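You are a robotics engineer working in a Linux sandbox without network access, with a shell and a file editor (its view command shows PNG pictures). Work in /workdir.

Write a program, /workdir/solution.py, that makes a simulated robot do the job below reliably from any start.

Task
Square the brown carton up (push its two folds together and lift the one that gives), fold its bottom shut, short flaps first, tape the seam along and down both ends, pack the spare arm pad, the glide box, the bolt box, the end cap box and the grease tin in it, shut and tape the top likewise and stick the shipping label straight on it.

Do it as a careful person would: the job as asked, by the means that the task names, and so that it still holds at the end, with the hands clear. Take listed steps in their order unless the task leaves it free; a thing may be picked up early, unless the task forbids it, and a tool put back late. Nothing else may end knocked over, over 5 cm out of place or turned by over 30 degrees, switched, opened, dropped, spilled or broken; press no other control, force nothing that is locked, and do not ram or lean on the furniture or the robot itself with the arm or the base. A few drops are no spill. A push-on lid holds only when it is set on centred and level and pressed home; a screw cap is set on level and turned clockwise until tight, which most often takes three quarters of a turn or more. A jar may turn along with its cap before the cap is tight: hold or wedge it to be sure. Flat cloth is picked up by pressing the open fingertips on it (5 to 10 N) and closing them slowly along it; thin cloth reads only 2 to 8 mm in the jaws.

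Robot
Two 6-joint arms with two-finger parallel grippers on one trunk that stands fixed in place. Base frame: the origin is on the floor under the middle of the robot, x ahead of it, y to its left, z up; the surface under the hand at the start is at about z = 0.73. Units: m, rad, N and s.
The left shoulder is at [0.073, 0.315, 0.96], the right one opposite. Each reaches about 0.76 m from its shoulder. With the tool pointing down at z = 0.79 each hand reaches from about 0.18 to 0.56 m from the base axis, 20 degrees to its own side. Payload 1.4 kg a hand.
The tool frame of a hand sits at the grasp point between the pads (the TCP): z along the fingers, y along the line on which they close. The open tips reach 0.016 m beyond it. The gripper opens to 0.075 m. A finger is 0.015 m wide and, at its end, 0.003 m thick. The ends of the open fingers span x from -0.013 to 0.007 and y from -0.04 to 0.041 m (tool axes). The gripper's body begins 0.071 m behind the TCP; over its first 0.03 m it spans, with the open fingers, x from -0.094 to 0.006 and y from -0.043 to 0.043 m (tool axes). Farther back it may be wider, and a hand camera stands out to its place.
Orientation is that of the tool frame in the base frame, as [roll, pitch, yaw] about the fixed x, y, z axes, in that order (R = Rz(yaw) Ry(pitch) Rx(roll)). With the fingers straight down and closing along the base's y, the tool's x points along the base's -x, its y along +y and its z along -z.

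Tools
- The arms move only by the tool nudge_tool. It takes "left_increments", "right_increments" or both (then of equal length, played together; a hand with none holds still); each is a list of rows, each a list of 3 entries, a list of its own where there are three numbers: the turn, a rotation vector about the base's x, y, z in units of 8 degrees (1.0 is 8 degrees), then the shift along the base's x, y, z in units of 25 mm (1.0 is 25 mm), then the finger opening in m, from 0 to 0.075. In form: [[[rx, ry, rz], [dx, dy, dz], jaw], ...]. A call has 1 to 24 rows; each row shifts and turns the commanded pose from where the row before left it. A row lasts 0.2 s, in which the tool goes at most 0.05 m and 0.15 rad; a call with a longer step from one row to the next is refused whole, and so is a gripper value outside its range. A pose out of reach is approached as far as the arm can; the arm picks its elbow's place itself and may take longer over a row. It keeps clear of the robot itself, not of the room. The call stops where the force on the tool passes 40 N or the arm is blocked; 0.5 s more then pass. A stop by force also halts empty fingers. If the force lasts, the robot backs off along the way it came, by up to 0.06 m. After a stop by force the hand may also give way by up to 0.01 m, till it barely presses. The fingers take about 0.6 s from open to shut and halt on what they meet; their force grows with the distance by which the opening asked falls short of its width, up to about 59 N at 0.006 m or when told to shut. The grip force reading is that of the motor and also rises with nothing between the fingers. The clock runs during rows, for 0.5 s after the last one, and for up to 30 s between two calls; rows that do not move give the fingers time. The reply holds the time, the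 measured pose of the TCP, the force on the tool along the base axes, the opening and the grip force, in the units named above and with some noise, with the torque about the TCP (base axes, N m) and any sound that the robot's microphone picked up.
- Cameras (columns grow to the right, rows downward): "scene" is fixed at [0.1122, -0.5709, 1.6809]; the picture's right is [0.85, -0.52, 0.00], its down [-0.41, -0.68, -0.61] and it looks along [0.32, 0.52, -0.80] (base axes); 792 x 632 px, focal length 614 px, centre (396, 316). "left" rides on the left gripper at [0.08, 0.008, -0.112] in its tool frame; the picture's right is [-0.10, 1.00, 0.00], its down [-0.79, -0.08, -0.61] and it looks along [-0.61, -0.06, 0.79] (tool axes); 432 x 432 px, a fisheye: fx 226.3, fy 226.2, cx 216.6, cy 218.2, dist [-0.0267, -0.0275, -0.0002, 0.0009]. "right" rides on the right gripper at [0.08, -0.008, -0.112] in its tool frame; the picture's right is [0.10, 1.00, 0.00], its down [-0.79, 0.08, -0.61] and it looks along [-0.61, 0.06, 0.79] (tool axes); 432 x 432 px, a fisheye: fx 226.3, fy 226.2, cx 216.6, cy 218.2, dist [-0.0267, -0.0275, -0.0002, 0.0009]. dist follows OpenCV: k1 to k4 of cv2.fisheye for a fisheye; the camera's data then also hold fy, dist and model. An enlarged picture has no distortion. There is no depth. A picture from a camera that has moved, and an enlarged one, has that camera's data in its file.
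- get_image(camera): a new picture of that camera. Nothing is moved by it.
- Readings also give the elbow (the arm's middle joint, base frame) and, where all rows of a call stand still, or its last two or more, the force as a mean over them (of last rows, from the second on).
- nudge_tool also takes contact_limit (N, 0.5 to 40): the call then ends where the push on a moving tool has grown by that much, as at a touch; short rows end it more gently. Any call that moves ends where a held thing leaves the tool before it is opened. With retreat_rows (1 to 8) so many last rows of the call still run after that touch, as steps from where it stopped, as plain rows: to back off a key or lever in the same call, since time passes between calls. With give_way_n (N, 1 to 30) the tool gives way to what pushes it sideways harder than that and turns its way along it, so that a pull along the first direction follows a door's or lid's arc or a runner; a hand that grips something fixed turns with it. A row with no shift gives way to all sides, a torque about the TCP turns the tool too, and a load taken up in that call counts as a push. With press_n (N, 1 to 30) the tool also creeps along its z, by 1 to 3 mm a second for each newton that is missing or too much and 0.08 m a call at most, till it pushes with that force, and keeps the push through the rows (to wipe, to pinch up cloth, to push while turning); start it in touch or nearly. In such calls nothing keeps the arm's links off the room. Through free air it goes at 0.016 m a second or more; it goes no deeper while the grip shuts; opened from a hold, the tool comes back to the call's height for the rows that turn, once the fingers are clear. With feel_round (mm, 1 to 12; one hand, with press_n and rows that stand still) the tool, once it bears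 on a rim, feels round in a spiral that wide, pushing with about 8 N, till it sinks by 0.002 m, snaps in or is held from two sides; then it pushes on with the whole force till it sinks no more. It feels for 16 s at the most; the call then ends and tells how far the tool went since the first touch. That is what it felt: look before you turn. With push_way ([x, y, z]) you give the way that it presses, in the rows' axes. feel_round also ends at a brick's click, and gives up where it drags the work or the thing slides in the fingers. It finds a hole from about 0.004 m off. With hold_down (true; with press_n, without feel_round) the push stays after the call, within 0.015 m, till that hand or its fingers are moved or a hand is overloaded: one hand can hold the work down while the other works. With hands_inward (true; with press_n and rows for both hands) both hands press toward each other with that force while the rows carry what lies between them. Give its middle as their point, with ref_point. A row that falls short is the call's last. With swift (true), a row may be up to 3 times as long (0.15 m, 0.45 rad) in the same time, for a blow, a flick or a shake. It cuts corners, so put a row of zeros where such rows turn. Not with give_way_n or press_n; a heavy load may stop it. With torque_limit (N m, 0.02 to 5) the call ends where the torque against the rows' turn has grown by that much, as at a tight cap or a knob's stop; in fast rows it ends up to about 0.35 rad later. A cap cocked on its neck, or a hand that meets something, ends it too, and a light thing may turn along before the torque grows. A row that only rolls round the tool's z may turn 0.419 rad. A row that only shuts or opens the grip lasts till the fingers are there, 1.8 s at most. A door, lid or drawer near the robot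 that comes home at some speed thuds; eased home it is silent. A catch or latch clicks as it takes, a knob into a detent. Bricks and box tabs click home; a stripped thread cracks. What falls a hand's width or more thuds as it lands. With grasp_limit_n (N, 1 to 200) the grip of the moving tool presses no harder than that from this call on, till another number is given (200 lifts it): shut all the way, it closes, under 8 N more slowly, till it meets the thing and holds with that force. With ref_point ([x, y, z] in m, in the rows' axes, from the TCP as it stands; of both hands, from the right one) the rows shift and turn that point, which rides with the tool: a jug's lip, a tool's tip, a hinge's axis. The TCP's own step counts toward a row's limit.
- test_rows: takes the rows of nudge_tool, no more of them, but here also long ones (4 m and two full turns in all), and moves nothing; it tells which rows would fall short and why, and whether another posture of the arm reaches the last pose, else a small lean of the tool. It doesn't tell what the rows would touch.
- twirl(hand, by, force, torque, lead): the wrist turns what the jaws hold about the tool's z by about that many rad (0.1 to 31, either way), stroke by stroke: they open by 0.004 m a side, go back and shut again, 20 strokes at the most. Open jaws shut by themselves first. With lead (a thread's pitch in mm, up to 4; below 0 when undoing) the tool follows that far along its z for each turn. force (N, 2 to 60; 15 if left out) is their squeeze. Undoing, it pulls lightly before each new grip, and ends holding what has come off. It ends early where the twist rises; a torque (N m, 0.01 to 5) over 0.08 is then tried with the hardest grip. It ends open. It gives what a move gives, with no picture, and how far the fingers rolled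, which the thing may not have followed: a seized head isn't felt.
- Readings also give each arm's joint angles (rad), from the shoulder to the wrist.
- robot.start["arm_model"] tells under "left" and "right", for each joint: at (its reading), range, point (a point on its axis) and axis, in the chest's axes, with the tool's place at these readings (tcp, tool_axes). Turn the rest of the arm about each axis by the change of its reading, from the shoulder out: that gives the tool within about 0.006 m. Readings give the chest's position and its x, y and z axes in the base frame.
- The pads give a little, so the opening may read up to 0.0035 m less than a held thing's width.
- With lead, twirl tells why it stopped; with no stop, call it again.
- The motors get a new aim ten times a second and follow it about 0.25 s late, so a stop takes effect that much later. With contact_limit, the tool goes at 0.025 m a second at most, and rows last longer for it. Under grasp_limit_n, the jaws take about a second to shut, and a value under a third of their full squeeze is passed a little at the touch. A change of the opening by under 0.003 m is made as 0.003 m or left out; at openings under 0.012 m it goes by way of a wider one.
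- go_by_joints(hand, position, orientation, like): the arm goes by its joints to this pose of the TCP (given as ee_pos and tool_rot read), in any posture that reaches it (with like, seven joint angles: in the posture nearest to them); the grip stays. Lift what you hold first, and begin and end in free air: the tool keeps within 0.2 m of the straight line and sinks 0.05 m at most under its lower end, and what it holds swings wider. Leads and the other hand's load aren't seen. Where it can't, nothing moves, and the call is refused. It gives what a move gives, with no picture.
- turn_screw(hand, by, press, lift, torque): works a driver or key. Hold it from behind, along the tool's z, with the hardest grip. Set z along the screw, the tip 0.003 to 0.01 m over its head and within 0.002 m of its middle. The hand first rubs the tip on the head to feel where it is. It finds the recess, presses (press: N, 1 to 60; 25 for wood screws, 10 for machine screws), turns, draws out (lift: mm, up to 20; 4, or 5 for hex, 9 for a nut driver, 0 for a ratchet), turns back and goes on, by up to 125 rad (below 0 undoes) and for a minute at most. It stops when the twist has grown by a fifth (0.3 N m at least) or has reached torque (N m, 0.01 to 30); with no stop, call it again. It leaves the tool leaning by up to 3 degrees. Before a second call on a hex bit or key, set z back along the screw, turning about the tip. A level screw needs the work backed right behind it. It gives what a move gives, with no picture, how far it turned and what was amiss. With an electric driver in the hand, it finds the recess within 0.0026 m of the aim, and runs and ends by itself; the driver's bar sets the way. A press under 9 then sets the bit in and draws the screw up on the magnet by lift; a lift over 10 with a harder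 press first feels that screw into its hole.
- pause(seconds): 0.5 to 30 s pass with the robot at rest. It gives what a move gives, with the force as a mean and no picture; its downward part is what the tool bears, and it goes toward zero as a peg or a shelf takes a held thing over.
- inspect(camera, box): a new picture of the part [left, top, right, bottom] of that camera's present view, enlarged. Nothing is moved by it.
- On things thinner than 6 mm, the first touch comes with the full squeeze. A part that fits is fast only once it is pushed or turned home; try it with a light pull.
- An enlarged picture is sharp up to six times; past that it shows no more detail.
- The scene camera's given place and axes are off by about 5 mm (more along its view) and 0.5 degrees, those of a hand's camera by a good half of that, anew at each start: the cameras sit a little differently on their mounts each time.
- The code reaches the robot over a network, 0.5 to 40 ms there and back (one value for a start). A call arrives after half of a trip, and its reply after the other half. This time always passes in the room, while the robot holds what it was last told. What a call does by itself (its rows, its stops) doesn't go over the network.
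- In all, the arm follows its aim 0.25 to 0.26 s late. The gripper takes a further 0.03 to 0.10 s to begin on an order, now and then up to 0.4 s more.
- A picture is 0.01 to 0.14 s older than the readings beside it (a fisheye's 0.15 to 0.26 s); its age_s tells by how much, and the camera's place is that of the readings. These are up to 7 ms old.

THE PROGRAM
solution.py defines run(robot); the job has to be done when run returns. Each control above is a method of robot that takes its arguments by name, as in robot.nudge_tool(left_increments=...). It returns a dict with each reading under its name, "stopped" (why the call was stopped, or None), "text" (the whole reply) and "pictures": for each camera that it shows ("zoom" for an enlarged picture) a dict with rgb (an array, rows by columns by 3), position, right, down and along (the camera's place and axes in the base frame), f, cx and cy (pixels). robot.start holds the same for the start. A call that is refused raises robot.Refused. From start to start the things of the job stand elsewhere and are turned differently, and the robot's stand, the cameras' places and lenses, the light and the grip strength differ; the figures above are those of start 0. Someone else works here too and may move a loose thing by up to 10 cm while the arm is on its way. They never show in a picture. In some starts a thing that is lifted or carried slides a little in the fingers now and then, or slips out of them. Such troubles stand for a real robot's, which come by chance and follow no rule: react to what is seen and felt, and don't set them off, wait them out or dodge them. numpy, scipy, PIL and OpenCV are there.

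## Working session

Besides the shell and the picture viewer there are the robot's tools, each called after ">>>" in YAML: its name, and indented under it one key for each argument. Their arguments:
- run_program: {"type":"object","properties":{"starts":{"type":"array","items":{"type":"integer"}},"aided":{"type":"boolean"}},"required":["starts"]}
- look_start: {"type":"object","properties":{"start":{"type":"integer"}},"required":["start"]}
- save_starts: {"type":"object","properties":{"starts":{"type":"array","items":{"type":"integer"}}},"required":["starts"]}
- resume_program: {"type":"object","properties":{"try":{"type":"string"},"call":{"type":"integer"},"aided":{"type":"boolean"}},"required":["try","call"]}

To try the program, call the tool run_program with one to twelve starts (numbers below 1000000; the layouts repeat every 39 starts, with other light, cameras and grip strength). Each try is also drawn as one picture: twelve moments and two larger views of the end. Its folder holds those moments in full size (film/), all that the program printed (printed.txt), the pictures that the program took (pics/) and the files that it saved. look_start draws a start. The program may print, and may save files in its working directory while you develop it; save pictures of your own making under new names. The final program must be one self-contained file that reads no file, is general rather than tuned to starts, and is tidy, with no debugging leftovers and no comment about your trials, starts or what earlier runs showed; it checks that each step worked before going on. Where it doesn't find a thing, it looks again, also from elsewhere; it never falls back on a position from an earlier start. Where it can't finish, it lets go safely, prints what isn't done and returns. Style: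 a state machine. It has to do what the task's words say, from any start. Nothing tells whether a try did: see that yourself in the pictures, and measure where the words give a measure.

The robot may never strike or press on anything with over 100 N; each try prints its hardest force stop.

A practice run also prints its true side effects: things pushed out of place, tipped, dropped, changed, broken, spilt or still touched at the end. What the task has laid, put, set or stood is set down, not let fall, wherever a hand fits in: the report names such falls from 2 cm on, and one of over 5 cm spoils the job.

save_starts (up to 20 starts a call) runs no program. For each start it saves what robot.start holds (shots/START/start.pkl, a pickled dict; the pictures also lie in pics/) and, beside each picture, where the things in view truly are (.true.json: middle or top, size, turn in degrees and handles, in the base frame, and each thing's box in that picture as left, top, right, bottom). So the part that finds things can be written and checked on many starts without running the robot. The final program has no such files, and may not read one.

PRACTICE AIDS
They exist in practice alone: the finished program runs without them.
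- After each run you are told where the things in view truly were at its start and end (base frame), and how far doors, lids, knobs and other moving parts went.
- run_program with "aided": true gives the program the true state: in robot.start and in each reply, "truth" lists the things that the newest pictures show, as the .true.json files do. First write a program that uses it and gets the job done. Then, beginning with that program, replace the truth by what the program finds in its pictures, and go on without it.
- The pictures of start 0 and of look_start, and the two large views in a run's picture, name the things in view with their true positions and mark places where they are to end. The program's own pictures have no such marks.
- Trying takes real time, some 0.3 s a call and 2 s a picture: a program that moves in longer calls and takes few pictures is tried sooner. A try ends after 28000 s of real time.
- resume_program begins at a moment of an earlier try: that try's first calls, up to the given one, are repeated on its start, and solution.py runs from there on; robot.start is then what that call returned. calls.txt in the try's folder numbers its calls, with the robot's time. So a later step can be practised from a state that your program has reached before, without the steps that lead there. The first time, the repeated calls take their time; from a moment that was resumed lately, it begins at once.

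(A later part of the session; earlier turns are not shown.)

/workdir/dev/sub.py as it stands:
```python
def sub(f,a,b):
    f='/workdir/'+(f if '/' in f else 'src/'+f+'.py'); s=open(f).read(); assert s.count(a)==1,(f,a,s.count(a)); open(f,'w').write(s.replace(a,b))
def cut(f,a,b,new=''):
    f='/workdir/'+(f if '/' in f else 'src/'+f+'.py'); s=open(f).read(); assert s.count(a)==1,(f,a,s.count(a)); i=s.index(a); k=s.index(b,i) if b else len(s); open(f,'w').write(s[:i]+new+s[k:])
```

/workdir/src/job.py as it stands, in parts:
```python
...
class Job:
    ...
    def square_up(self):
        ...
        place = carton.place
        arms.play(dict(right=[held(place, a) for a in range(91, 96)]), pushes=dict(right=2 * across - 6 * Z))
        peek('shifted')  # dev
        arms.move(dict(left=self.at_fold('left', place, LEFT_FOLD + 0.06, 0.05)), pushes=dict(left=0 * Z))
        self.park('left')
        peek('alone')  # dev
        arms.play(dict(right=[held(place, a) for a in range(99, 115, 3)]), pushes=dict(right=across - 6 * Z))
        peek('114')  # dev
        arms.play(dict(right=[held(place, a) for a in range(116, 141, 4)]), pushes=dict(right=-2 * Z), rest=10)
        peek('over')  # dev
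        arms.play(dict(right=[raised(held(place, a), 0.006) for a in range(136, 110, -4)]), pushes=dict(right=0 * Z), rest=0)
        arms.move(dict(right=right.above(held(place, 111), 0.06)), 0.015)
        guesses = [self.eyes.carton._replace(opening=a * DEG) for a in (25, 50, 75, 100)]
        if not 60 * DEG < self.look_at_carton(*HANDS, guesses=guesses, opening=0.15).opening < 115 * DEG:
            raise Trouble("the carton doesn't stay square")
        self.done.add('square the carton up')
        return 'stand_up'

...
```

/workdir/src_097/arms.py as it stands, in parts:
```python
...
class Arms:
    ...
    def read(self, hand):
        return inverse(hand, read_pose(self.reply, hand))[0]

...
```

```bash
cd /workdir; sed -n 1,330p src/job.py
```

```text
# ---------------------------------------------------------------- the job

LEANS = range(4, 60, 2)
SWINGS = dict(left=sorted(range(-40, 95, 5), key=lambda swing: abs(swing - 45)),
              right=sorted(range(-40, 60, 5), key=lambda swing: abs(swing - 20)))
PIVOT, RETRIES = 0.036, 4
SHUT, OPEN = dict(left=0, right=0), dict(left=0.075, right=0.075)
# For each thing that is picked up: its width between the jaws (a box may have fallen on its side), its weight and
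# the squeeze that it bears.
HANDLING = {'gun': ((0.022,), 4.3, 200), 'spare arm pad': ((0.05,), 2.0, 20), 'glide box': ((0.05, 0.038), 2.4, 12),
            'bolt box': ((0.04, 0.03), 1.0, 12), 'end cap box': ((0.04, 0.034), 2.0, 12), 'grease tin': ((0.052,), 1.0, 12)}
# The load goes in as two stacks in the middle, out of the flaps' way. For each thing: its place in the carton, and
# the hand's lean and offset on it with which both the wrist and the camera clear the short flaps.
PACKING = {'spare arm pad': ((0.034, -0.02, 0.0), 14, 0.006), 'glide box': ((-0.034, -0.007, 0.0), 7, 0.01),
           'bolt box': ((0.034, -0.003, 0.024), 0, 0.006), 'end cap box': ((-0.034, -0.002, 0.038), 7, 0.011),
           'grease tin': ((0.034, -0.002, 0.054), 0, 0.002)}
STEPS = (('square the carton up', 'fold the bottom shut', 'tape the bottom') + tuple(f'pack the {name}' for name in ITEMS)
         + ('put the order board back', 'fold the top shut', 'tape the top', 'put the tape gun back', 'stick the label on'))
# The strokes that fold two opposite flaps, the left hand's and the right hand's. For each: the flap's angle,
# how far from its crease it is pushed, and how hard. Each hand braces the carton against the other.
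SHORT_STROKES = np.array([[key, key] for key in ((0, 0.068, 0), (18, 0.067, 3), (45, 0.064, 3.3), (75, 0.061, 3.3),
                                                 (110, 0.058, 3), (140, 0.056, 2.5))])
LONG_STROKES = np.array([[(0, 0.075, 0), (0, 0.05, 0)], [(16, 0.075, 5.2), (10, 0.05, 5)], [(34, 0.074, 5.4), (10, 0.05, 4.5)],
                         [(24, 0.074, 2), (4, 0.05, 2)], [(24, 0.05, 2), (4, 0.075, 1.5)], [(30, 0.05, 6), (16, 0.075, 5.2)],
                         [(30, 0.05, 5), (50, 0.072, 5.5)], [(20, 0.052, 1), (36, 0.072, 1.5)], [(20, 0.077, 1), (36, 0.074, 1.5)],
                         [(32, 0.075, 5.4), (48, 0.073, 5.2)], [(50, 0.072, 5.6), (52, 0.07, 5.6)],
                         [(70, 0.068, 5.8), (70, 0.067, 5.8)], [(90, 0.066, 6), (90, 0.066, 6)]])
KEPT_BEND = 0.61


def packing_grips(name):
    """The ways to hold a thing across its width."""
    (body,), (_, lean, offset) = SHAPES[name], PACKING[name]
    grip = tool((offset, 0, 2 * body.half[2] + 0.002), (np.tan(lean * DEG), 0, -1), -X)
    return [turn(a * DEG * Z) @ grip for a in range(0, 360, 45 if body.disc else 180)]


class Job:
    """The states of the job: each does one step, checks it and names the next."""

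    def __init__(self, robot):
        self.arms = Arms(robot)
        self.eyes = Eyes(robot, self.arms)
        self.home, self.done, self.tries, self.failed = {}, set(), Counter(), None
        self.bent, self.stuck = np.zeros((2, 2)), set()

    def unpacked(self):
        return [name for name in ITEMS if name not in self.eyes.load]

    def end(self):
        return 'top' if self.eyes.carton.stance == ON_BOTTOM else 'bottom'

    def travel(self, goals, jaws=None):
        """Moves through free air, keeping high beyond the order board, where other things lie."""
        held = [self.arms[hand].held.name for hand in HANDS if self.arms[hand].held]
        beyond = box(shift(0.6, self.eyes.things.get('order board', shift(Y))[1, 3] + 0.45, TABLE), (0.8, 0.4, 0.26), GREY)
        obstacles = self.eyes.parts(*held) + self.eyes.leaflet + [beyond]
        if not self.arms.travel(goals, obstacles, jaws):
            self.arms.travel({hand: park(hand) for hand in HANDS}, obstacles)
            if not self.arms.travel(goals, obstacles, jaws):
                raise Trouble('no free way for the arms')

    def park(self, *hands):
        self.travel({hand: park(hand) for hand in hands})

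    def is_tube(self):
        """Whether the carton stands with no end shut, so that it can still go out of square."""
        return self.eyes.carton.stance == ON_FLAPS and 'fold the bottom shut' not in self.done

    def carton_views(self, *hands):
        return self.eyes.overlook(self.eyes.carton.middle()[:3, 3], 0.3) + self.eyes.look(*hands)

    def look_at_carton(self, *hands, **unsure):
        return self.eyes.find_carton(self.carton_views(*hands), **{'opening': 0.1 * self.is_tube(), **unsure})

    def go_to_carton(self, goals, jaws, **unsure):
        """Takes the hands to the carton, and finds it from there, where it should still be."""
        before = self.eyes.carton.place
        self.travel(goals, jaws)
        if pieces_between(before, self.look_at_carton(*HANDS, **unsure).place, 0.025, 0.2) > 1:
            raise Trouble('the carton has been moved')
        return self.eyes.carton

    def look_at(self, name, *hands, sure=True):
        return self.eyes.find(name, self.eyes.overlook(self.eyes.things[name][:3, 3], 0.25) + self.eyes.look(*hands), sure)

    def look_at_board(self, guess):
        """Finds the order board near a guess, and what lies on it, which should have gone along."""
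        eyes, things = self.eyes, self.eyes.things
        views = eyes.overlook(guess[:3, 3], 0.25) + eyes.look('left')
        riders = {name: inv(things['order board']) @ things[name] for name in self.unpacked() if eyes.on_board('order board', things[name])}
        things.update({name: guess @ pose for name, pose in riders.items()}, **{'order board': guess})
        board = eyes.find('order board', views, sure=False)
        things['order board'] = board = level(*board[:2, 3], heading(board))
        things.update({name: board @ pose for name, pose in riders.items()})
        for name in riders:
            with suppress(Trouble):
                eyes.find(name, views)
        return board

    def expect(self, **changes):
        """Notes what a move should have made of the carton, for the next look to start from."""
        self.eyes.carton = self.eyes.carton._replace(**changes)

    def corridor(self, x):
        """The place midway between the two boards at x, turned along them."""
        lines = []
        for name, side in (('order board', 1), ('packing board', -1)):
            board = self.eyes.things[name]
            slope = np.tan(heading(board))
            across = SHAPES[name][0].half[1] * np.hypot(1, slope)
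            lines.append((board[1, 3] + slope * (x - board[0, 3]) - side * across, np.arctan(slope)))
        return level(x, *np.mean(lines, 0))

    def before_leaflet(self, places, right):
        """The first of the places at which the lying carton, with its right end so far out, is clear of the leaflet."""
        edge = chain((CREASES[0] + FLAP, right, 0.005), (CREASES[0] + FLAP, LEFT_FOLD, 0.005), 0, 40)
        return max(places, key=lambda place: min(clearance(moved(place, edge), self.eyes.leaflet), 0.007))

    def flat_place(self):
        """Where the carton is opened: between the boards, and as far off as suits the arms and the leaflet allows."""
        ways = [(x, 0) for x in np.linspace(0.548, 0.504, 12)] + [(0.504 + 0.002 * a, -a) for a in range(3, 19, 3)] + [(0.495, 0)]
        return self.before_leaflet([self.corridor(x) @ turn(a * DEG * Z) @ shift(0, WIDTH / 2 - 0.004, 0) for x, a in ways], RIGHT_FOLD)

    def tube_place(self, place):
        """Where the opened carton is stood up from: before the station, and with room for the hands at its near end."""
        place = place @ shift(0, np.clip(self.station()[1, 3] - place[1, 3], -0.16, 0), 0)
        return self.before_leaflet([shift(x * X) @ place @ turn(a * DEG * Z) for x in np.linspace(max(0.53 - place[0, 3], 0), 0, 10)
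                                    for a in (0, 3, 6)], -LEFT_FOLD)

    def station(self):
        """Where the carton stands while it is shut and taped: there both hands get at its flaps and its seam."""
        x, aside = (0.42, 0) if self.unpacked() else (0.46, -0.04)
        y = np.clip(self.corridor(0.45)[1, 3] + aside, -0.05, 0.04)
        return level(x, y, (54 + 130 * y) * DEG)

    def gun_rest(self):
        """Where the gun lies between its uses: on its board and across the arm, so that it can be taken either way round."""
        things, rests = self.eyes.things, []
        for across in np.linspace(-0.005, 0.035, 9):
            x, y, z = apply(things['packing board'], (-0.115, across, BOARD + GUN_HEIGHT))
            bearing = np.arctan2(y - SHOULDER['right'][1], x - SHOULDER['right'][0])
            rests.append(level(x, y, bearing + 67 * DEG, z) @ shift(-SHAPES['gun'][0].pose[:3, 3] * [1, 1, 0]))
        return max(rests, key=lambda rest: min(clearance(moved(rest, GUN_BALLS), placed(things['feeder'], SHAPES['feeder'])), 0.01))

    def hover(self, hand, name, grips):
        """Brings the open jaws close over a thing, and follows it if it is moved meanwhile. Returns the easiest grip."""
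        arms, arm = self.arms, self.arms[hand]
        others, least = self.eyes.parts(name, 'order board', 'packing board'), min(HANDLING[name][0][0] + 0.028, 0.075)
        for _ in range(4):
            pose = self.eyes.things[name]
            grip = max(grips, key=lambda grip: arm.ease(pose @ grip, others))
            angles = arm.angles(pose @ grip)[0]
            jaw = max(np.linspace(0.075, least, 4), key=lambda jaw: min(clearance(arm.balls(angles, jaw), others), 0.002))
            self.travel({hand: arm.above(pose @ grip, 0.08)}, {hand: jaw})
            before, pose = pose, self.look_at(name, hand)
            if pieces_between(before, pose, 0.02, 0.25) == 1:
                arms.move({hand: raised(pose @ grip, 0.045 if name == 'gun' else 0.03)}, 0.02)
                arms.settle(hand)
                if pieces_between(pose, self.look_at(name, hand), 0.01, 0.15) == 1:
                    return grip
                arms.move({hand: arm.above(pose @ grip, 0.08)})
        raise Trouble(f"the {name} doesn't stay in one place")

    def take(self, hand, name, grips):
        """Picks a thing up from above."""
        arms, arm = self.arms, self.arms[hand]
        widths, weight, squeeze = HANDLING[name]
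        grip = self.hover(hand, name, grips)
        goal = self.eyes.things[name] @ grip
        arms.move({hand: goal}, 0.01)
        say('down', hand)  # dev
        if (arms.pose(hand) - goal)[2, 3] < 0.011:
            arms.settle(hand)
        if (arms.pose(hand) - goal)[2, 3] > 0.007:
            raise Trouble(f"the jaws don't get round the {name}")
        self.home.setdefault(name, self.eyes.things[name])
        arms.stay(5, jaws={hand: 0}, grasp_limit_n=squeeze)
        say('grip', hand)  # dev
        if np.abs(np.subtract(widths, arms.opening(hand))).min() > 0.005:
            raise Trouble(f'the jaws missed the {name}')
        # The jaws have brought the thing to their middle; along and across them it has stayed where it was.
        seat = shift(apply(inv(arms.pose(hand)), goal[:3, 3]) * (1, 0, 1)) @ inv(grip)
        arm.held = Held(name, seat, GUN_BALLS if name == 'gun' else cover(SHAPES[name][0]), weight, arms.opening(hand))
        arms.move({hand: arm.above(arm.goal, 0.05)})

    def put(self, hand, pose, wider):
        """Sets down what a hand holds close over its place, and opens the jaws by so much."""
        arms, arm = self.arms, self.arms[hand]
        held, goal = arm.held, pose @ inv(arm.held.pose)
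        arms.move({hand: raised(goal, 0.016)}, 0.018)
        arms.settle(hand)
        arms.move({hand: raised(goal, -0.003)}, 0.006)
        say('set', hand)  # dev
        if (arms.pose(hand) - goal)[2, 3] > 0.016:
            raise Trouble(f'something is in the way of the {held.name}')
        self.eyes.things[held.name], arm.held, arm.point = pose, None, TIP * Z
        arms.stay(3, jaws={hand: held.width + wider})

    def move_gun(self, pose, grips=(CARRYING_GRIP, TAPING_GRIP)):
        """Lays the gun at a place, unless it lies there."""
        arm = self.arms['right']
        if not arm.held:
            if pieces_between(self.look_at('gun', 'right'), pose, 0.02, 0.2) == 1:
                return
            self.take('right', 'gun', grips)
        self.travel(dict(right=arm.above(pose @ inv(arm.held.pose), 0.05)))
        self.eyes.find_held('right', self.eyes.overlook(pose[:3, 3], 0.25) + self.eyes.look('right'))
        self.put('right', pose, 0.028)
        self.arms.move(dict(right=arm.above(arm.goal, 0.08)))
        if pieces_between(self.look_at('gun', 'right'), pose, 0.025, 0.3) > 1:
            raise Trouble("the gun doesn't lie where it was set")

    def haul(self, spots, start, goal, press):
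        """Takes a thing over the table from start to goal by fingertips at spots(hand, place), which push as press() tells."""
        arms, hands = self.arms, list(press())

        def lags():
            return np.array([(arms[h].goal - arms.pose(h))[:3, 3] * [1, 1, 0] for h in hands])

        arms.play({h: [spots(h, start)] * 4 for h in hands}, pushes=press())
        count, at_rest, pulls = pieces_between(start, goal, 0.03, 0.15), lags(), np.zeros((len(hands), 3))
        for k in range(count + 4):
            places = [blend(start, goal, min(1, (k + i / 3) / count)) for i in (1, 2, 3)]
            arms.play({h: [spots(h, place) for place in places] for h in hands}, rest=0,
                      pushes={h: press()[h] + pull for h, pull in zip(hands, pulls)})
            note('  haul', lag=((lags() - at_rest) * 1000).round()[:, :2].ravel(), pull=pulls[:, :2].ravel())  # dev
            if k >= count - 1 and np.abs(lags() - at_rest).max() < 0.006:
                break
            # The harder a hand presses, the softer its wrist is sideways.
            pulls = np.clip(pulls + 380 / np.linalg.norm(press()[hands[0]]) * (lags() - at_rest), -6, 6)
        arms.ease_off(*hands)

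    def drag(self, hands, spots, start, goal, weight):
        """Drags a flat thing under fingertips that spots(hand, place, height) sets on it."""
        arms, press = self.arms, 3 + weight
        arms.move({h: [spots(h, start, 0.015), spots(h, start, -0.002)] for h in hands}, 0.012)
        if max((arms.pose(h) - arms[h].goal)[2, 3] for h in hands) > 0.014:
            raise Trouble('something lies under a fingertip')
        ways = {h: (spots(h, goal, 0) - spots(h, start, 0))[:3, 3] * [1, 1, 0] for h in hands}
        pushes = {h: 0.28 * (press + weight) * way / max(np.linalg.norm(way), 0.02) - press * Z for h, way in ways.items()}
        self.haul(lambda h, place: spots(h, place, -0.002), start, goal, lambda: pushes)
        arms.move({h: arms[h].above(arms.pose(h), 0.06) for h in hands})

    def move_board(self, goal):
        """Drags the order board, with what lies on it, under a fingertip set where there is room; unless it is there."""
        arm, board = self.arms['left'], self.eyes.things['order board']
        spots = [np.sign(board[0, 0]) * vec(x, y, 0) for x in np.linspace(0, -0.075, 11) for y in (0, -0.012, 0.012, -0.03, 0.03)]

        def room(spot):
            return min(clearance(moved(board, np.array([[*spot[:2], 0.03, 0]])), self.eyes.parts('order board')), 0.04) - 0.2 * abs(spot[1])

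        def tip(hand, place, height):
            point = apply(place, spot + (BOARD + height) * Z)
            return arm.eased(lambda lean: slanted(hand, np.eye(4), point, lean, 0, Y if goal[1, 3] < 0.33 else -Y))

        for _ in range(4):
            if pieces_between(board, goal, 0.025, 0.3) == 1:
                return
            before, spot = board, max(spots, key=room)
            self.travel(dict(left=tip('left', board, 0.06)), dict(left=0))
            board = self.look_at_board(board)
            if pieces_between(board, before, 0.012, 0.1) == 1 and room(spot) > max(map(room, spots)) - 0.012:
                self.drag(['left'], tip, board, goal, 4.5 + sum(HANDLING[name][1] for name in self.unpacked()))
                board = self.look_at_board(blend(board, goal, 0.8))
        if pieces_between(board, goal, 0.025, 0.3) > 1:
            raise Trouble("the order board doesn't follow")

    def clasp(self, height, goal, goal_height):
        """Sets both hands' fingertips on the long walls of the standing carton. Returns their poses by place and height."""
        arms, place = self.arms, self.eyes.carton.place

        def tips(hand, place, height, out=0.0, spin=0, swing=None):
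            opening = self.eyes.carton.opening if self.is_tube() else np.pi / 2
            return on_long_wall(hand, place, opening, height, (swings[hand] if swing is None else swing) - SIDE[hand] * spin, out)

        ends = ((place, height + 0.02, 0.03), (place, height), (goal, goal_height))
        swings = {h: arms[h].easiest(lambda swing: [tips(h, *end, swing=swing) for end in ends], SWINGS[h]) for h in HANDS}
        place = self.go_to_carton({h: tips(h, *ends[0]) for h in HANDS}, SHUT, flaps=0.05).place
        arms.move({h: tips(h, place, height, 0.015) for h in HANDS})
        arms.settle(*HANDS)
        arms.move({h: tips(h, place, height) for h in HANDS}, 0.008)
        return tips

    def inward(self, force):
        """Pushes of the two hands toward each other."""
        way = unit(self.arms.tip('right') - self.arms.tip('left'))
        return dict(left=force * way, right=-force * way)

    def unclasp(self):
        arms, out = self.arms, self.inward(-0.025)
        arms.ease_off(*HANDS)
        arms.move({h: [shift(out[h] + up * Z) @ arms[h].goal for up in (0.003, 0.03)] for h in HANDS})

    def prod(self, height):
        """Turns the standing carton with a push near the end of its front wall, so that its back wall comes within reach."""
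        arms, place = self.arms, self.eyes.carton.place

        def tips(angle, swing, out=0.0):
            pushed = place @ turn(angle * Z, 0.07 * Y)
            return on_long_wall('right', pushed @ shift(-0.095 * Y), np.pi / 2, height, swing, out)

        angles = np.linspace(0, max(64 * DEG - heading(place), 10 * DEG), 6)
        swing = arms['right'].easiest(lambda swing: [tips(0, swing, 0.03), tips(angles[-1], swing)], SWINGS['right'])
        place = self.go_to_carton(dict(left=park('left'), right=raised(tips(0, swing, 0.03), 0.02)), SHUT, flaps=0.05).place
        arms.move(dict(right=[tips(angle, swing) for angle in angles]), 0.008)
        arms.move(dict(right=raised(tips(angles[-1], swing, 0.03), 0.03)))
        self.expect(place=place @ turn(angles[-1] * Z, 0.07 * Y))

    def slide(self, goal, slack=1):
        """Slides the standing carton to a place, unless it is there."""
        height = 0.08 if self.eyes.carton.stance == ON_BOTTOM else 0.15
        for _ in range(4):
            place = self.eyes.carton.place
            if pieces_between(place, goal, 0.012 * slack, 0.09 * slack) == 1:
                return
            if max(self.arms['left'].ease(on_long_wall('left', place, np.pi / 2, height + 0.02, s, 0.03)) for s in SWINGS['left']) < 0.02:
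                self.prod(min(height, 0.12))
            else:
                tips = self.clasp(height, goal, height)
                self.haul(lambda h, place: tips(h, place, height), self.eyes.carton.place, goal, lambda: self.inward(8))
                self.unclasp()
                self.expect(place=goal)
            self.look_at_carton(*HANDS, flaps=0.05)
        if pieces_between(self.eyes.carton.place, goal, 0.025, 0.17) > 1:
            raise Trouble("the carton doesn't slide to its place")

    def survey(self):
```

```bash
cd /workdir; python3 - <<'E'
exec(open('/workdir/dev/sub.py').read())
sub('job',"for a in range(116, 141, 4)]","for a in range(116, 135, 3)]")
sub('job',"for a in range(136, 110, -4)]","for a in range(131, 110, -4)]")
E
grep -n "== fetch_board" -A45 runs/101_start24/log.txt | cut -c1-250
```

```text
179:355 == fetch_board t=502
180-358 find met [0.61 0.61] order board at 0.476 0.373 0.729 13 err -0.8 4.0 -0.5 mm 0.1 deg
181-358 find met [0.53] spare arm pad at 0.569 0.394 0.742 -78 err -0.7 4.8 -0.8 mm -0.6 deg
182-358 find met [0.74] glide box at 0.354 0.385 0.741 -78 err -1.3 2.9 -0.5 mm -0.4 deg
183-358 find met [0.57] bolt box at 0.444 0.411 0.742 -78 err -2.6 3.7 -0.3 mm -1.1 deg
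184-358 find met [0.92] end cap box at 0.375 0.293 0.742 13 err -1.0 3.6 -0.2 mm 0.5 deg
185-358 find met [0.87] grease tin at 0.474 0.322 0.742 13 err -3.9 4.6 -0.2 mm -89.9 deg
186-362 carton met [0.63] at 0.415 0.016 53 open 92 flaps 2/-1/-1/0 err [2.2 2.9 0.6] -0.8 tilt -0 open 87.8 bot 90/90/90/90 top 1/0/0/0
187-368   haul lag [ 1. -6. -6. -0.] pull [0. 0. 0. 0.]
188-369   haul lag [-2. -3. -1. -2.] pull [ 0. -0.3 -0.3 -0. ]
189-375 carton met [0.65] at 0.376 0.039 53 open 92 flaps 2/-1/-2/1 err [2.7 1. 0.7] -0.7 tilt -0 open 87.8 bot 90/90/90/90 top 1/0/0/0
190-376 == pack t=530
191-379 find met [0.55] spare arm pad at 0.565 0.407 0.743 -76 err -4.4 18.1 0.6 mm 1.4 deg
192-380    ! nudge_tool {'left hand out of reach, approached as far as the arm can': 'row 3 (row 3: joint 4 at its end (1 is at the shoulder); short by 0.008 m and 0.017 rad)'}
193-381    TROUBLE pack a hand fell short of its place T[0.373 0.038 0.782] a[0.00 -0.00 1.00] b-126 tilt -0 open 87.8 bot 90/90/90/90 top 1/0/0/0 F [0 0 0] [0 0 2]
194-381 == recover t=535
195-391 carton met [0.80] at 0.376 0.037 53 open 92 flaps 2/-1/1/1 err [ 2. -0.6 1. ] -0.2 tilt -0 open 87.8 bot 90/90/90/90 top 1/0/0/0
196:391 == fetch_board t=547
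197-394 find met [0.87 0.87] order board at 0.477 0.369 0.729 13 err 0.5 0.2 -1.1 mm 0.2 deg
198-394 find met [0.55] spare arm pad at 0.569 0.393 0.742 -78 err -0.3 2.4 -0.3 mm -0.3 deg
199-394 find met [0.81] glide box at 0.356 0.382 0.742 -77 err 0.6 -0.3 -0.2 mm 0.0 deg
200-394 find met [0.85] bolt box at 0.447 0.408 0.742 -78 err 0.3 0.3 -0.3 mm -1.1 deg
201-394 find met [0.91] end cap box at 0.378 0.289 0.742 13 err 1.4 -0.3 -0.1 mm 0.5 deg
202-394 find met [0.87] grease tin at 0.477 0.318 0.742 13 err -1.2 0.8 -0.2 mm -89.8 deg
203-395 == pack t=552
204-398 find met [0.46] spare arm pad at 0.573 0.389 0.743 -78 err 3.9 -1.2 0.2 mm -0.3 deg
205-403 find met [0.48] spare arm pad at 0.574 0.389 0.742 -77 err 4.5 -0.9 -0.5 mm 0.0 deg
206-404    down l dp [14 2 17] F [-0.9 -0.1 -3. ] jaw 74.8
207-405    TROUBLE pack the jaws don't get round the spare arm pad T[0.373 0.038 0.782] a[0.00 -0.00 1.00] b-126 tilt -0 open 87.8 bot 90/90/90/90 top 1/0/0/0 F [-1 0 -3] [ 0 0 -1]
208-405 == recover t=561
209-413 carton met [0.73] at 0.376 0.040 53 open 92 flaps 0/-1/-0/1 err [2.1 2.1 1. ] -0.3 tilt -0 open 87.8 bot 90/90/90/90 top 1/0/0/0
210:413 == fetch_board t=572
211-416 find met [0.56 0.56] order board at 0.476 0.373 0.729 13 err -0.5 4.3 -0.8 mm 0.3 deg
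212-416 find met [0.52] spare arm pad at 0.570 0.396 0.742 -77 err -0.3 5.4 -0.6 mm -0.2 deg
213-416 find met [0.73] glide box at 0.355 0.385 0.742 -77 err -0.9 2.7 -0.3 mm 0.0 deg
214-416 find met [0.62] bolt box at 0.445 0.412 0.742 -78 err -2.1 4.2 -0.1 mm -0.9 deg
215-416 find met [0.91] end cap box at 0.376 0.293 0.742 13 err 0.0 3.6 -0.2 mm 0.6 deg
216-416 find met [0.83] grease tin at 0.475 0.323 0.742 13 err -3.0 5.2 -0.2 mm -89.8 deg
217-417 == pack t=576
218-420 find met [0.53] spare arm pad at 0.576 0.389 0.743 -77 err 5.0 -1.5 0.3 mm -0.0 deg
219-425 find met [0.52] spare arm pad at 0.572 0.397 0.742 -76 err 1.1 7.2 -0.5 mm 1.1 deg
220-426    down l dp [-5 1 -5] F [ 0.4 -0.2 1. ] jaw 74.7
221-429    grip l dp [ 0 1 -3] F [-0.2 -0.1 0.7] jaw 49.8
222-434 held met [0.83] moved [-4.4 0.3 2.7] turned [0.1 1. 0.4] spare arm pad at 0.416 0.050 0.952 -37 err 3.7 1.5 0.4 mm -0.1 deg
223-434 carton met [0.73] at 0.375 0.038 53 open 92 flaps 1/-1/-1/1 err [1.4 0.2 1. ] -0.1 tilt -0 open 87.8 bot 90/90/90/90 top 1/0/0/0
224-442    set l dp [ 0 -4 5] F [ 0.8 0.3 -2.2] jaw 49.8
225-446 packed met 0.67 spare arm pad at 0.410 0.051 0.738 -37 err 1.1 0.6 0.8 mm 0.2 deg
226-446 == pack t=614
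227-449 find met [0.76] glide box at 0.359 0.384 0.741 -77 err 3.4 2.2 -0.8 mm 0.6 deg
228-454 find met [0.86] glide box at 0.359 0.383 0.741 -77 err 3.9 1.3 -1.2 mm -0.0 deg
229-455    down l dp [-1 -2 2] F [ 0. 0.4 -0.1] jaw 74.8
230-458    grip l dp [ 1 -1 0] F [ 0.2 0.3 -0.5] jaw 49.6
231-463 held met [0.86] moved [2. 0. 0.2] turned [-0.1 -0. 0.1] glide box at 0.360 0.005 0.936 143 err 4.7 0.5 1.9 mm 0.3 deg
232-463 carton met [0.67] at 0.375 0.039 53 open 92 flaps 2/-1/-3/1 err [1.7 0.6 1. ] -0.4 tilt 0 open 87.8 bot 90/90/90/90 top 1/0/0/0
233-469    set l dp [2 0 4] F [ 0. -0.5 -2. ] jaw 49.6
234-473 packed met 0.85 glide box at 0.361 0.008 0.738 142 err 2.1 1.6 1.5 mm 0.2 deg
235-473 == pack t=654
236-477 find met [0.81] bolt box at 0.452 0.409 0.741 -77 err 5.0 1.1 -0.5 mm 0.2 deg
237-480 find met [0.64] bolt box at 0.452 0.407 0.741 -77 err 5.3 -0.8 -0.6 mm -0.1 deg
238-481    down l dp [-1 0 -2] F [-0.1 -0.1 0.3] jaw 74.6
239-482    grip l dp [ 0 0 -4] F [-0.2 0. 1. ] jaw 39.6
240-488 held met [0.77] moved [ 0.6 -0. 2. ] turned [-0. -0.1 -0. ] bolt box at 0.401 0.063 0.944 143 err 4.8 -1.4 0.8 mm -0.6 deg
241-488 carton met [0.67] at 0.374 0.034 52 open 92 flaps -0/-1/-1/1 err [ 1. -0.6 0.9] -0.2 tilt -0 open 87.8 bot 90/90/90/90 top -0/0/0/0
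242-496    set l dp [ 0 -2 4] F [-0.1 0.5 -0.6] jaw 39.6
243-500 packed met 0.28 bolt box at 0.396 0.059 0.762 142 err -0.4 1.4 1.1 mm -0.6 deg
244-500 == pack t=694
245-503 find met [0.69] end cap box at 0.380 0.290 0.742 13 err 3.4 1.1 -0.4 mm 0.4 deg
246-508 find met [0.67] end cap box at 0.380 0.289 0.741 13 err 3.7 0.2 -0.7 mm -0.0 deg
247-509    down l dp [-1 0 1] F [ 0.1 0.1 -0.4] jaw 74.6
248-511    grip l dp [-2 0 0] F [-0.1 0.1 0.9] jaw 39.0
249-516 held met [0.68] moved [0. 0. 1.1] turned [-0. 0.4 -0. ] end cap box at 0.353 0.004 0.937 -38 err 4.8 1.4 1.8 mm 0.0 deg
250-516 carton met [0.61] at 0.375 0.035 52 open 92 flaps 0/-1/-2/1 err [1.4 0.6 0.9] -0.1 tilt 0 open 87.8 bot 90/90/90/90 top -0/0/0/0
251-524    set l dp [1 2 3] F [-0.1 -0.3 -0.8] jaw 39.0
252-528 packed met 0.63 end cap box at 0.354 0.010 0.776 -37 err 1.9 2.3 2.8 mm -0.2 deg
253-528 == pack t=731
254-531 find met [0.79] grease tin at 0.478 0.318 0.741 13 err 0.1 0.3 -0.6 mm -89.8 deg
255-536 find met [0.75] grease tin at 0.480 0.316 0.741 13 err 1.6 -1.5 -0.9 mm -89.8 deg
```

```bash
cd /workdir; cat src/eyes.py
```

```text
# ---------------------------------------------------------------- knowing where things are

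ITEMS = ('spare arm pad', 'glide box', 'bolt box', 'end cap box', 'grease tin')
CAMERAS = ('scene',) + HANDS
STRAY_SIGMA = vec(0.007, 0.005, 0.004, 0.05, 0.02, 0.04, 0.003, 0.004, 0.002)
SCENE_SIGMA, MOUNT_SIGMA = vec(0.005, 0.005, 0.008, 0.009, 0.009, 0.009), vec(0.002, 0.002, 0.004, 0.005, 0.005, 0.005)
WRIST_LEVER = 0.21
FLAT = 2 * DEG
SPREADS, NEAR_SPREADS = (12, 9, 6, 4, 3, 2, 1.5, 1.3), (12, 9, 6, 4, 3, 3)
WELL_MET, BARELY_MET, HARDLY_MET = 0.45, 0.25, 0.18

Held = namedtuple('Held', 'name pose balls weight width')


class Eyes:
    """Keeps the places of the carton and the other things, and brings them up to date from pictures."""

    def __init__(self, robot, arms):
        self.robot, self.arms = robot, arms
        self.mount = {camera: np.zeros(6) for camera in CAMERAS}
        self.likely = {camera: (np.zeros(6), MOUNT_SIGMA if camera in HANDS else SCENE_SIGMA) for camera in CAMERAS}
        self.fitting = {hand: inv(read_pose(robot.start, hand)) @ View(robot.start['pictures'][hand]).pose for hand in HANDS}
        self.scene = View(robot.start['pictures']['scene'])
        self.grey, self.things, self.load, self.missing = {}, {}, {}, set()
        self.carton, self.leaflet = None, []

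    def camera_pose(self, view, stray, mount):
        if view.camera == 'scene':
            return nudged(view.pose_told, mount)
        return nudged(self.arms[view.camera].true_pose(view.angles, stray) @ self.fitting[view.camera], mount)

    def look(self, *cameras):
        return [self.view_of(camera, self.robot.get_image(camera=camera)['pictures'][camera]) for camera in cameras]

    def overlook(self, point, radius):
        """The fixed camera's enlarged picture of what lies round a point."""
        size = vec(*self.scene.free.shape[::-1])
        half = np.minimum(radius * self.scene.focal / np.linalg.norm(point - self.scene.pose[:3, 3]), size / 2 - 1)
        middle = np.clip(self.scene.project(point)[0], half, size - half)
        corners = np.r_[middle - half, middle + half].astype(int).tolist()
        return [self.view_of('scene', self.robot.inspect(camera='scene', box=corners)['pictures']['zoom'])]

    def view_of(self, camera, picture):
        """A picture with its camera's true pose, its colours balanced and the arms masked."""
        view = View(picture)
        view.camera, view.pose_told, stray = camera, view.pose, None
        if camera in HANDS:
            view.angles, stray = inverse(camera, view.pose @ inv(self.fitting[camera]))[0], self.arms[camera].stray
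        view.pose = self.camera_pose(view, stray, self.mount[camera])
        view.trust = min(1.0, (700 / view.focal[0]) ** 1.5)
        for hand in HANDS:
            angles, jaw = self.arms.read(hand), self.arms.opening(hand)
            balls = self.arms[hand].balls(angles, jaw, False)
            view.hide_balls(balls[:WRIST_BALLS] if hand == camera else balls, 0.008)
            for hull in hand_hulls(jaw, 0.0025) if hand == camera else ():
                view.hide(apply(self.arms.pose(hand), hull))
        if camera not in self.grey:
            self.grey[camera] = view.table_grey()
        view.tints -= self.grey[camera]
        return view

    def parts(self, *but):
        """All that is known to be there, the held things too, but for those named."""
        poses = dict(self.things)
        poses.update({name: self.carton.place @ pose for name, pose in self.load.items() if 'carton' not in but})
        poses.update({arm.held.name: self.arms.pose(arm.hand) @ arm.held.pose for arm in self.arms.arm.values() if arm.held})
        parts = [part for name, pose in poses.items() if name not in but for part in placed(pose, SHAPES[name])]
        return parts + (self.carton.parts() if self.carton and 'carton' not in but else [])

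    @staticmethod
    def hunt(shape, guess, views, reach, swing):
        """The pose near a guess at which a shape lies best over its colours, and its score."""
        sectors, found = int(np.ceil(swing / 0.4)) or 1, []
        for yaw in np.linspace(-swing, swing, 2 * sectors + 1)[1::2]:
            pose = slid(guess, (0, 0, yaw))
            move, score = search(placed(pose, shape), pose[:3, 3], views, reach, swing / sectors)
            found.append((slid(pose, move), score))
        return max(found, key=lambda pair: pair[1])

    def first_look(self, views):
        """Finds the carton and the boards roughly, each in the picture that shows it best."""
        flat = Carton(np.eye(4), LYING, FLAT, np.zeros(4))
        wanted = {'carton': (flat.parts(), level(0.45, 0.08, 0), 0.22, 0.8),
                  'order board': (SHAPES['order board'], level(0.52, 0.36, 0), 0.22, 0.6),
                  'packing board': (SHAPES['packing board'], level(0.52, -0.38, 0), 0.22, 0.6)}
        for name, (shape, guess, reach, swing) in wanted.items():
            found = [(self.hunt(shape, guess, [view], reach, swing), view.camera) for view in views]
            (pose, score), _ = max(found, key=lambda one: one[0][1] * (1.5 if one[1] == 'scene' else 1))
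            if score < 0.15:
                raise Trouble(f"can't see the {name}")
            self.things[name] = pose
        self.carton = flat._replace(place=self.things.pop('carton'))

    def find_small_things(self, views):
        """Finds what lies on the two boards."""
        order, packing = (raised(self.things[name], BOARD) for name in ('order board', 'packing board'))
        wanted = {name: (SHAPES[name], order, 0 if SHAPES[name][0].disc else np.pi / 2) for name in ITEMS}
        wanted['gun'] = (SHAPES['gun'], raised(packing, GUN_HEIGHT), 0.8)
        wanted['feeder'] = (SHAPES['feeder'] + placed(LABEL_ON_FEEDER, SHAPES['label']), packing, 0.8)
        for name, (shape, guess, swing) in wanted.items():
            self.things[name], score = self.hunt(shape, guess, views, 0.18, swing)
            if score < 0.02:
                raise Trouble(f"can't see the {name}")
        self.things['label'] = self.things['feeder'] @ LABEL_ON_FEEDER

    def find_leaflet(self, clearest, views):
        """Finds the leaflet that stands behind the carton, if there is one."""
        guess, _ = self.hunt(DRAWINGS, level(0.73, 0, 0), clearest, 0.22, 0.4)
        pose, met = self.adjust(LEAFLET, guess, (0.015, 0.015, 0, 0, 0, 0.12), views)
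        note('leaflet', met=met, at=list(pose[:2, 3]), turn=heading(pose) / DEG)  # dev
        self.leaflet = placed(pose, LEAFLET) if met > BARELY_MET else []

    def sight_fingertips(self, hand, views):
        """Learns where a hand's camera sits from where the open fingertips show: they stay dark in all its pictures."""
        views, seen = [view for view in views if view.camera == hand], []
        light = np.max([np.exp(view.tints[..., 2]) for view in views], 0)
        for u, v in views[0].project(OPEN_TIPS, self.fitting[hand]).astype(int) - 20:
            patch = cv2.resize(light[v:v + 40, u:u + 40], None, fx=4, fy=4, interpolation=cv2.INTER_CUBIC)
            blobs = cv2.connectedComponents((patch < np.percentile(patch, (3, 60)).mean()).astype(np.uint8))[1]
            rows, columns = np.nonzero(blobs == np.bincount(blobs[-1], blobs[-1] > 0).argmax())
            seen.append((u + (columns[rows < rows.min() + 8].mean() - 1.5) / 4, v + rows.min() / 4 - 0.5))

        def misfit(x):
            return np.r_[(views[0].project(OPEN_TIPS, nudged(self.fitting[hand], x * MOUNT_SIGMA)) - seen).ravel() / 0.3, x]

        best = least_squares(misfit, np.zeros(6))
        if best.cost < 16:
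            self.likely[hand] = (best.x * MOUNT_SIGMA, MOUNT_SIGMA * (0.1, 0.1, 0.1, 1, 1, 1))

    def calibrate(self, views, spreads):
        """Fits the strays of the arms, the mounts of the cameras and the places of all things to the pictures."""
        names, carton = list(self.things), self.carton.parts()

        def unpack(x):
            strays = dict(zip(HANDS, x[:18].reshape(2, 9) + np.outer(x[[3, 12]], WRIST_LEVER * np.eye(9)[6])))
            return strays, dict(zip(CAMERAS, x[18:36].reshape(3, 6))), x[36:].reshape(-1, 3)

        def build(x):
            strays, mounts, moves = unpack(x)
            parts = placed(slid(self.carton.place, moves[0]) @ inv(self.carton.place), carton)
            for name, move in zip(names, moves[1:]):
                parts += placed(slid(self.things[name], move), SHAPES[name])
            return parts, [self.camera_pose(view, strays.get(view.camera), mounts[view.camera]) for view in views]

        strays = [self.arms[hand].stray - self.arms[hand].stray[3] * WRIST_LEVER * np.eye(9)[6] for hand in HANDS]
        x = np.concatenate(strays + [self.mount[camera] for camera in CAMERAS] + [np.zeros(3 + 3 * len(names))])
        likely, sigma = np.hstack([(0 * STRAY_SIGMA, STRAY_SIGMA)] * 2 + [self.likely[camera] for camera in CAMERAS]
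                                  + [((0, 0, 0), (0.03, 0.03, 0.1))] * (1 + len(names)))
        x, met = fit(build, x, sigma, views, spreads=spreads, spacing=0.015, likely=likely)
        strays, self.mount, moves = unpack(x)
        self.carton = self.carton._replace(place=slid(self.carton.place, moves[0]))
        self.things = {name: slid(self.things[name], move) for name, move in zip(names, moves[1:])}
        for hand in HANDS:
            self.arms[hand].set_stray(strays[hand])
        for view in views:
            view.pose = self.camera_pose(view, strays.get(view.camera), self.mount[view.camera])
        return met

    def fit_carton(self, guess, views, opening, flaps):
        """The carton near a guess that agrees best with the pictures; opening and flaps tell how unsure those are."""
        def carton(x):
            return Carton(slid(guess.place, x), guess.stance, guess.opening + x[3], guess.flaps + x[4:])

        sigma = np.r_[0.02, 0.02, 0.1, opening, np.ones(4) * flaps] + 1e-5
        x, met = fit(lambda x: (carton(x).parts(), [view.pose for view in views]), np.zeros(8), sigma, views,
                     self.parts('carton'), SPREADS)
        return carton(x), met

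    def find_carton(self, views, guesses=None, opening=0.0, flaps=0.02):
        """Brings the carton up to date, looking farther round if it isn't where it was thought to be."""
        guesses = guesses or [self.carton]
        found = [self.fit_carton(guess, views, opening, flaps) for guess in guesses]
        if max(met for _, met in found) < WELL_MET:
            for guess in guesses:
                place, _ = self.hunt(placed(inv(guess.place), guess.parts()), guess.place, views, 0.13, 0.8)
                found.append(self.fit_carton(guess._replace(place=place), views, opening, flaps))
        carton, met = max(found, key=lambda pair: pair[1])
        note('carton', met=[m for _, m in found], carton=carton, views=views)  # dev
        if met < BARELY_MET:
            raise Trouble("can't make out the carton")
        self.carton = carton
        return carton

    def find_long_flap(self, i, views):
        """Looks whether a long flap of the standing carton is clearly more open than it should be."""
        def carton(angle):
            return self.carton._replace(flaps=np.where(np.arange(4) == i, angle, self.carton.flaps))

        others, cameras = self.carton.parts() + self.parts('carton'), [view.pose for view in views]
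        del others[3 * i + 1]
        found = [fit(lambda x: ([carton(x).parts()[3 * i + 1]], cameras), [angle], [0.1], views, others, (6, 4, 2.5))
                 for angle in (self.carton.flaps[i], *np.arange(-40 * DEG, self.carton.flaps[i], 10 * DEG))]
        angle, met = max(found, key=lambda pair: pair[1])
        note('long flap', was=self.carton.flaps[i] / DEG, got=angle / DEG, met=[found[0][1], met])  # dev
        if met > max(found[0][1] + 0.2, WELL_MET):
            self.carton = carton(angle)
        return self.carton.flaps[i]

    def lean(self, height, views):
        """How far from upright the carton is that hangs between the fingertips, which are so high over its bottom."""
        left, right = map(self.arms.tip, HANDS)
        pivot = tool((left + right) / 2, np.cross(left - right, np.cross(Z, left - right)), left - right)
        shape = Carton(shift(-height * Z), ON_BOTTOM, np.pi / 2, np.zeros(4)).parts()
        found = [self.adjust(shape, pivot @ turn(a * DEG * X), (0.005, 0.01, 0.01, 0.15, 0.06, 0.06), views, 'carton')
                 for a in range(-135, 31, 15)]
        pose, met = max(found, key=lambda pair: pair[1])
        note('lean', met=[m for _, m in found], leans=[np.arccos(p[2, 2]) / DEG for p, _ in found], best=np.arccos(pose[2, 2]) / DEG, at=(inv(pivot) @ pose)[:3, 3] * 1000, carton=self.carton, views=views)  # dev
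        return np.arccos(pose[2, 2])

    def tape_on_top(self, views):
        """Whether the standing carton's taped end is up; if it isn't, the pictures show its inside there."""
        seam = apply(raised(self.carton.place, 2 * CREASES[0] + FLAP + CARD), np.linspace(-0.1 * Y, 0.1 * Y, 40))
        tints = np.vstack([tints[free] for tints, free in (view.sample(view.project(seam)) for view in views)])
        return 2 * likeness(tints, AMBER).sum() > likeness(tints, BROWN).sum()

    def adjust(self, shape, pose, sigma, views, but=None, spreads=SPREADS):
        """The pose near a guess at which a shape agrees best with the pictures; sigma goes by the guess's own axes."""
        cameras = [view.pose for view in views]
        x, met = fit(lambda x: (placed(nudged(pose, x), shape), cameras), np.zeros(6), np.add(sigma, 1e-5), views,
                     self.parts(but), spreads, 0.006)
        return nudged(pose, x), met

    def on_board(self, board, pose):
        return within(self.things[board], 2 * SHAPES[board][0].half[:2], pose)

    def in_carton(self, pose):
        return self.carton.stance == ON_BOTTOM and within(self.carton.place, (WIDTH, LENGTH), pose)

    def let_down(self, name, pose):
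        """A loose thing's pose, lying on the board or the table under it."""
        if name not in ITEMS + ('gun',) or self.in_carton(pose):
            return pose
        support = TABLE + BOARD * any(self.on_board(board, pose) for board in ('order board', 'packing board'))
        return level(*pose[:2, 3], heading(pose), support + GUN_HEIGHT * (name == 'gun'))

    def find(self, name, views, sure=True, reach=0.13):
        """Brings a thing's place up to date, looking farther round if it isn't where it was thought to be."""
        shape, guess, sigma = SHAPES[name], self.let_down(name, self.things[name]), (0.015, 0.015, 0.002, 0, 0, 0.12)
        found = [self.adjust(shape, guess, sigma, views, name)]
        if found[0][1] < WELL_MET or not sure:
            guess, _ = self.hunt(shape, guess, views, reach, {'grease tin': 0, 'gun': np.pi}.get(name, np.pi / 2))
            found.append(self.adjust(shape, self.let_down(name, guess), sigma, views, name))
        pose, met = max(found, key=lambda pair: pair[1])
        note('find', met=[m for _, m in found], thing=(name, pose), views=views)  # dev
        if met < BARELY_MET:
            self.missing.add(name)
            raise Trouble(f"can't make out the {name}")
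        self.missing.discard(name)
        self.things[name] = pose
        return pose

    def find_held(self, hand, views):
        """Brings up to date how a thing sits in the jaws: it may have slid or swivelled between them."""
        arm, tool_pose = self.arms[hand], self.arms.pose(hand)
        held, found = arm.held, []
        for swivel in (0, -0.18, 0.18, -0.4, 0.4):
            found.append(self.adjust(placed(held.pose, SHAPES[held.name]), tool_pose @ turn(swivel * Y),
                                     (0.008, 0.002, 0.008, 0.02, 0.1, 0.02), views, held.name, NEAR_SPREADS))
            if found[0][1] >= WELL_MET:
                break
        moved_tool, met = max(found, key=lambda pair: pair[1])
        note('held', met=[m for _, m in found], thing=(held.name, moved_tool @ held.pose), views=views, moved=(inv(tool_pose) @ moved_tool)[:3, 3] * 1000, turned=rotvec((inv(tool_pose) @ moved_tool)[:3, :3]) / DEG)  # dev
        if met >= HARDLY_MET:
            arm.held = held._replace(pose=inv(tool_pose) @ moved_tool @ held.pose)
        return met >= HARDLY_MET
```

```bash
cd /workdir; sed -n 330,446p src/job.py
```

```text
    def survey(self):
        """Finds everything, and learns from the same pictures how arms and cameras stray."""
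        arms, eyes = self.arms, self.eyes
        self.travel({hand: park(hand) for hand in HANDS}, OPEN)
        views = eyes.look(*CAMERAS)
        eyes.first_look(views)
        eyes.calibrate(views, (14, 10, 7, 5, 3))
        eyes.find_small_things(views)
        middle = eyes.carton.middle()[:3, 3]
        for view in SURVEY:
            self.travel({h: arms[h].eased(lambda more: survey_pose(h, middle, view, more), range(0, 50, 5)) for h in HANDS})
            views += eyes.look(*HANDS)
        self.travel({hand: park(hand) for hand in HANDS}, SHUT)
        for hand in HANDS:
            eyes.sight_fingertips(hand, views)
        for pose in (eyes.carton.middle(), eyes.things['order board'], eyes.things['packing board']):
            views += eyes.overlook(pose[:3, 3], 0.25)
        eyes.calibrate(views, (10, 7, 5, 3))
        eyes.find_small_things(views[:3] + views[-5:])
        met = eyes.calibrate(views, (4, 3, 2, 1.5, 1.3))
        note('survey', met=met, views=views)  # dev
        if met < WELL_MET:
            raise Trouble("the pictures don't agree")
        eyes.find_leaflet(views[:3] + views[-5:], views)
        return 'turn_gun'

    def turn_gun(self):
        """Turns the gun on its board, out of the carton's way and to where it can be taken for taping."""
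        self.move_gun(self.gun_rest())
        return 'centre'

    def centre(self):
        """Drags the flat carton to the middle between the boards, where there is room at both folds."""
        arms, goal = self.arms, self.flat_place()
        spots = dict(left=(-0.02, 0.07, 0.01), right=(-0.02, -0.13, 0.014))

        def tips(hand, place, height, lean=None):
            return slanted(hand, place, spots[hand] + height * Z, lean or leans[hand], 10)

        place = self.look_at_carton(*HANDS).place
        for _ in range(3):
            if pieces_between(place, goal, 0.015, 0.1) == 1:
                break
            leans = {h: arms[h].easiest(lambda lean: [tips(h, p, 0.04, lean) for p in (place, goal)], LEANS) for h in HANDS}
            place = self.go_to_carton({h: tips(h, place, 0.04) for h in HANDS}, SHUT).place
            self.drag(HANDS, tips, place, shift(0.005 * X) @ goal, 1)
            self.expect(place=goal)
            place = self.look_at_carton(*HANDS).place
        if pieces_between(place, goal, 0.025, 0.17) > 1:
            raise Trouble("the carton isn't between the boards")
        return 'squeeze'

    def at_fold(self, hand, place, y, z):
        """Shut fingertips beside the lying carton, toed in so that one corner of them meets its fold."""
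        tilt, toe = dict(left=(24, 8), right=(16, -4))[hand]
        toed = place @ shift(-0.025, y, 0) @ turn(toe * DEG * Z)
        return self.arms[hand].eased(lambda lean: slanted(hand, toed, z * Z, lean, tilt), LEANS)

    def touch_down(self, place, spots):
        """Sets fingertips on the table beside the carton's folds, and tells where they are from its place."""
        arms = self.arms
        arms.move({h: self.at_fold(h, place, y, 0.02) for h, y in spots.items()})
        arms.settle(*spots)
        arms.move({h: self.at_fold(h, place, y, -0.002) for h, y in spots.items()}, 0.008)
        arms.stay(2, pushes={h: -3 * Z for h in spots})
        return {h: apply(inv(place), arms.tip(h)) for h in spots}

    def squeeze(self):
        """Pushes the folds together till the carton gives, and lifts the right one."""
        arms, spots = self.arms, dict(left=LEFT_FOLD + 0.008, right=RIGHT_FOLD - 0.01)
        place = self.go_to_carton({h: self.at_fold(h, self.eyes.carton.place, spots[h], 0.035) for h in HANDS}, SHUT).place
        floor = self.touch_down(place, spots)['right'][2]

        def at(hand):
            return apply(inv(place), arms.tip(hand))

        # Only a push on the lower edge of the upper layer opens the carton: any higher or lower just tilts it.
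        aim = floor + 0.015
        for _ in range(8):
            arms.move(dict(right=[self.at_fold('right', place, RIGHT_FOLD - out, aim) for out in (0.013, 0.008)]), 0.005,
                      pushes=dict(right=0 * Z))
            arms.move(dict(right=self.at_fold('right', place, RIGHT_FOLD + 0.009, aim)), 0.005)
            too_high = at('right')[2] - floor - 0.0106
            note('clamp', left=at('left') * 1000, right=at('right') * 1000, floor=floor * 1000, over=(at('right')[2] - floor) * 1000, span=(at('left') - at('right'))[1] * 1000)  # dev
            if abs(too_high) < 0.0013:
                break
            aim -= 0.8 * too_high
        stop, grip, across = at('left'), at('right'), place[:3, 1]

        def press(force, openings, step=0.008):
            """Lifts the right fold under a push, and tells how much nearer the hands are than that push explains."""
            rights = [self.at_fold('right', place, *(grip + right_fold(a) + 0.00033 * force * Y)[1:]) for a in openings]
            arms.move(dict(left=self.at_fold('left', place, stop[1] - 0.00033 * force, stop[2] - 0.003), right=rights), step,
                      pushes=dict(left=-3 * Z - force * across, right=force * across))
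            return np.linalg.norm(stop - grip) - np.linalg.norm(at('left') - at('right')) - 0.0008 * force

        most = 20 + 3 * self.tries['squeeze']
        for force, opening in [(4, 2), (7, 3), (7, 11)] + [(force, 11) for force in np.linspace(10, most, most // 3 - 2)]:
            nearer = press(force, [opening])
            peek('f%d nearer %.1f' % (force, nearer * 1000))  # dev
            if nearer > 0.012:
                raise Trouble('a fingertip slipped off its fold')
        for force, opening in ((12, 16), (10, 22), (7, 35)):
            nearer = press(force, [opening])
        peek('gave nearer %.1f' % (nearer * 1000))  # dev
        if nearer > 0.009:
            press(4, (40, 45, 50), 0.012)
            press(2, range(55, 86, 5), 0.012)
            peek('upright')  # dev
        press(0, range(80 if nearer > 0.009 else 30, 15, -5), 0.016)
        arms.ease_off(*HANDS)
        arms.move(dict(left=raised(arms.pose('left'), 0.04), right=shift(0.04 * Z - 0.015 * across) @ arms.pose('right')))
        guesses = [self.eyes.carton._replace(opening=a * DEG) for a in (4, 20)]
        if self.look_at_carton(*HANDS, guesses=guesses, opening=0.1).opening < 10 * DEG:
            raise Trouble("the carton didn't give")
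        return 'square_up'
```

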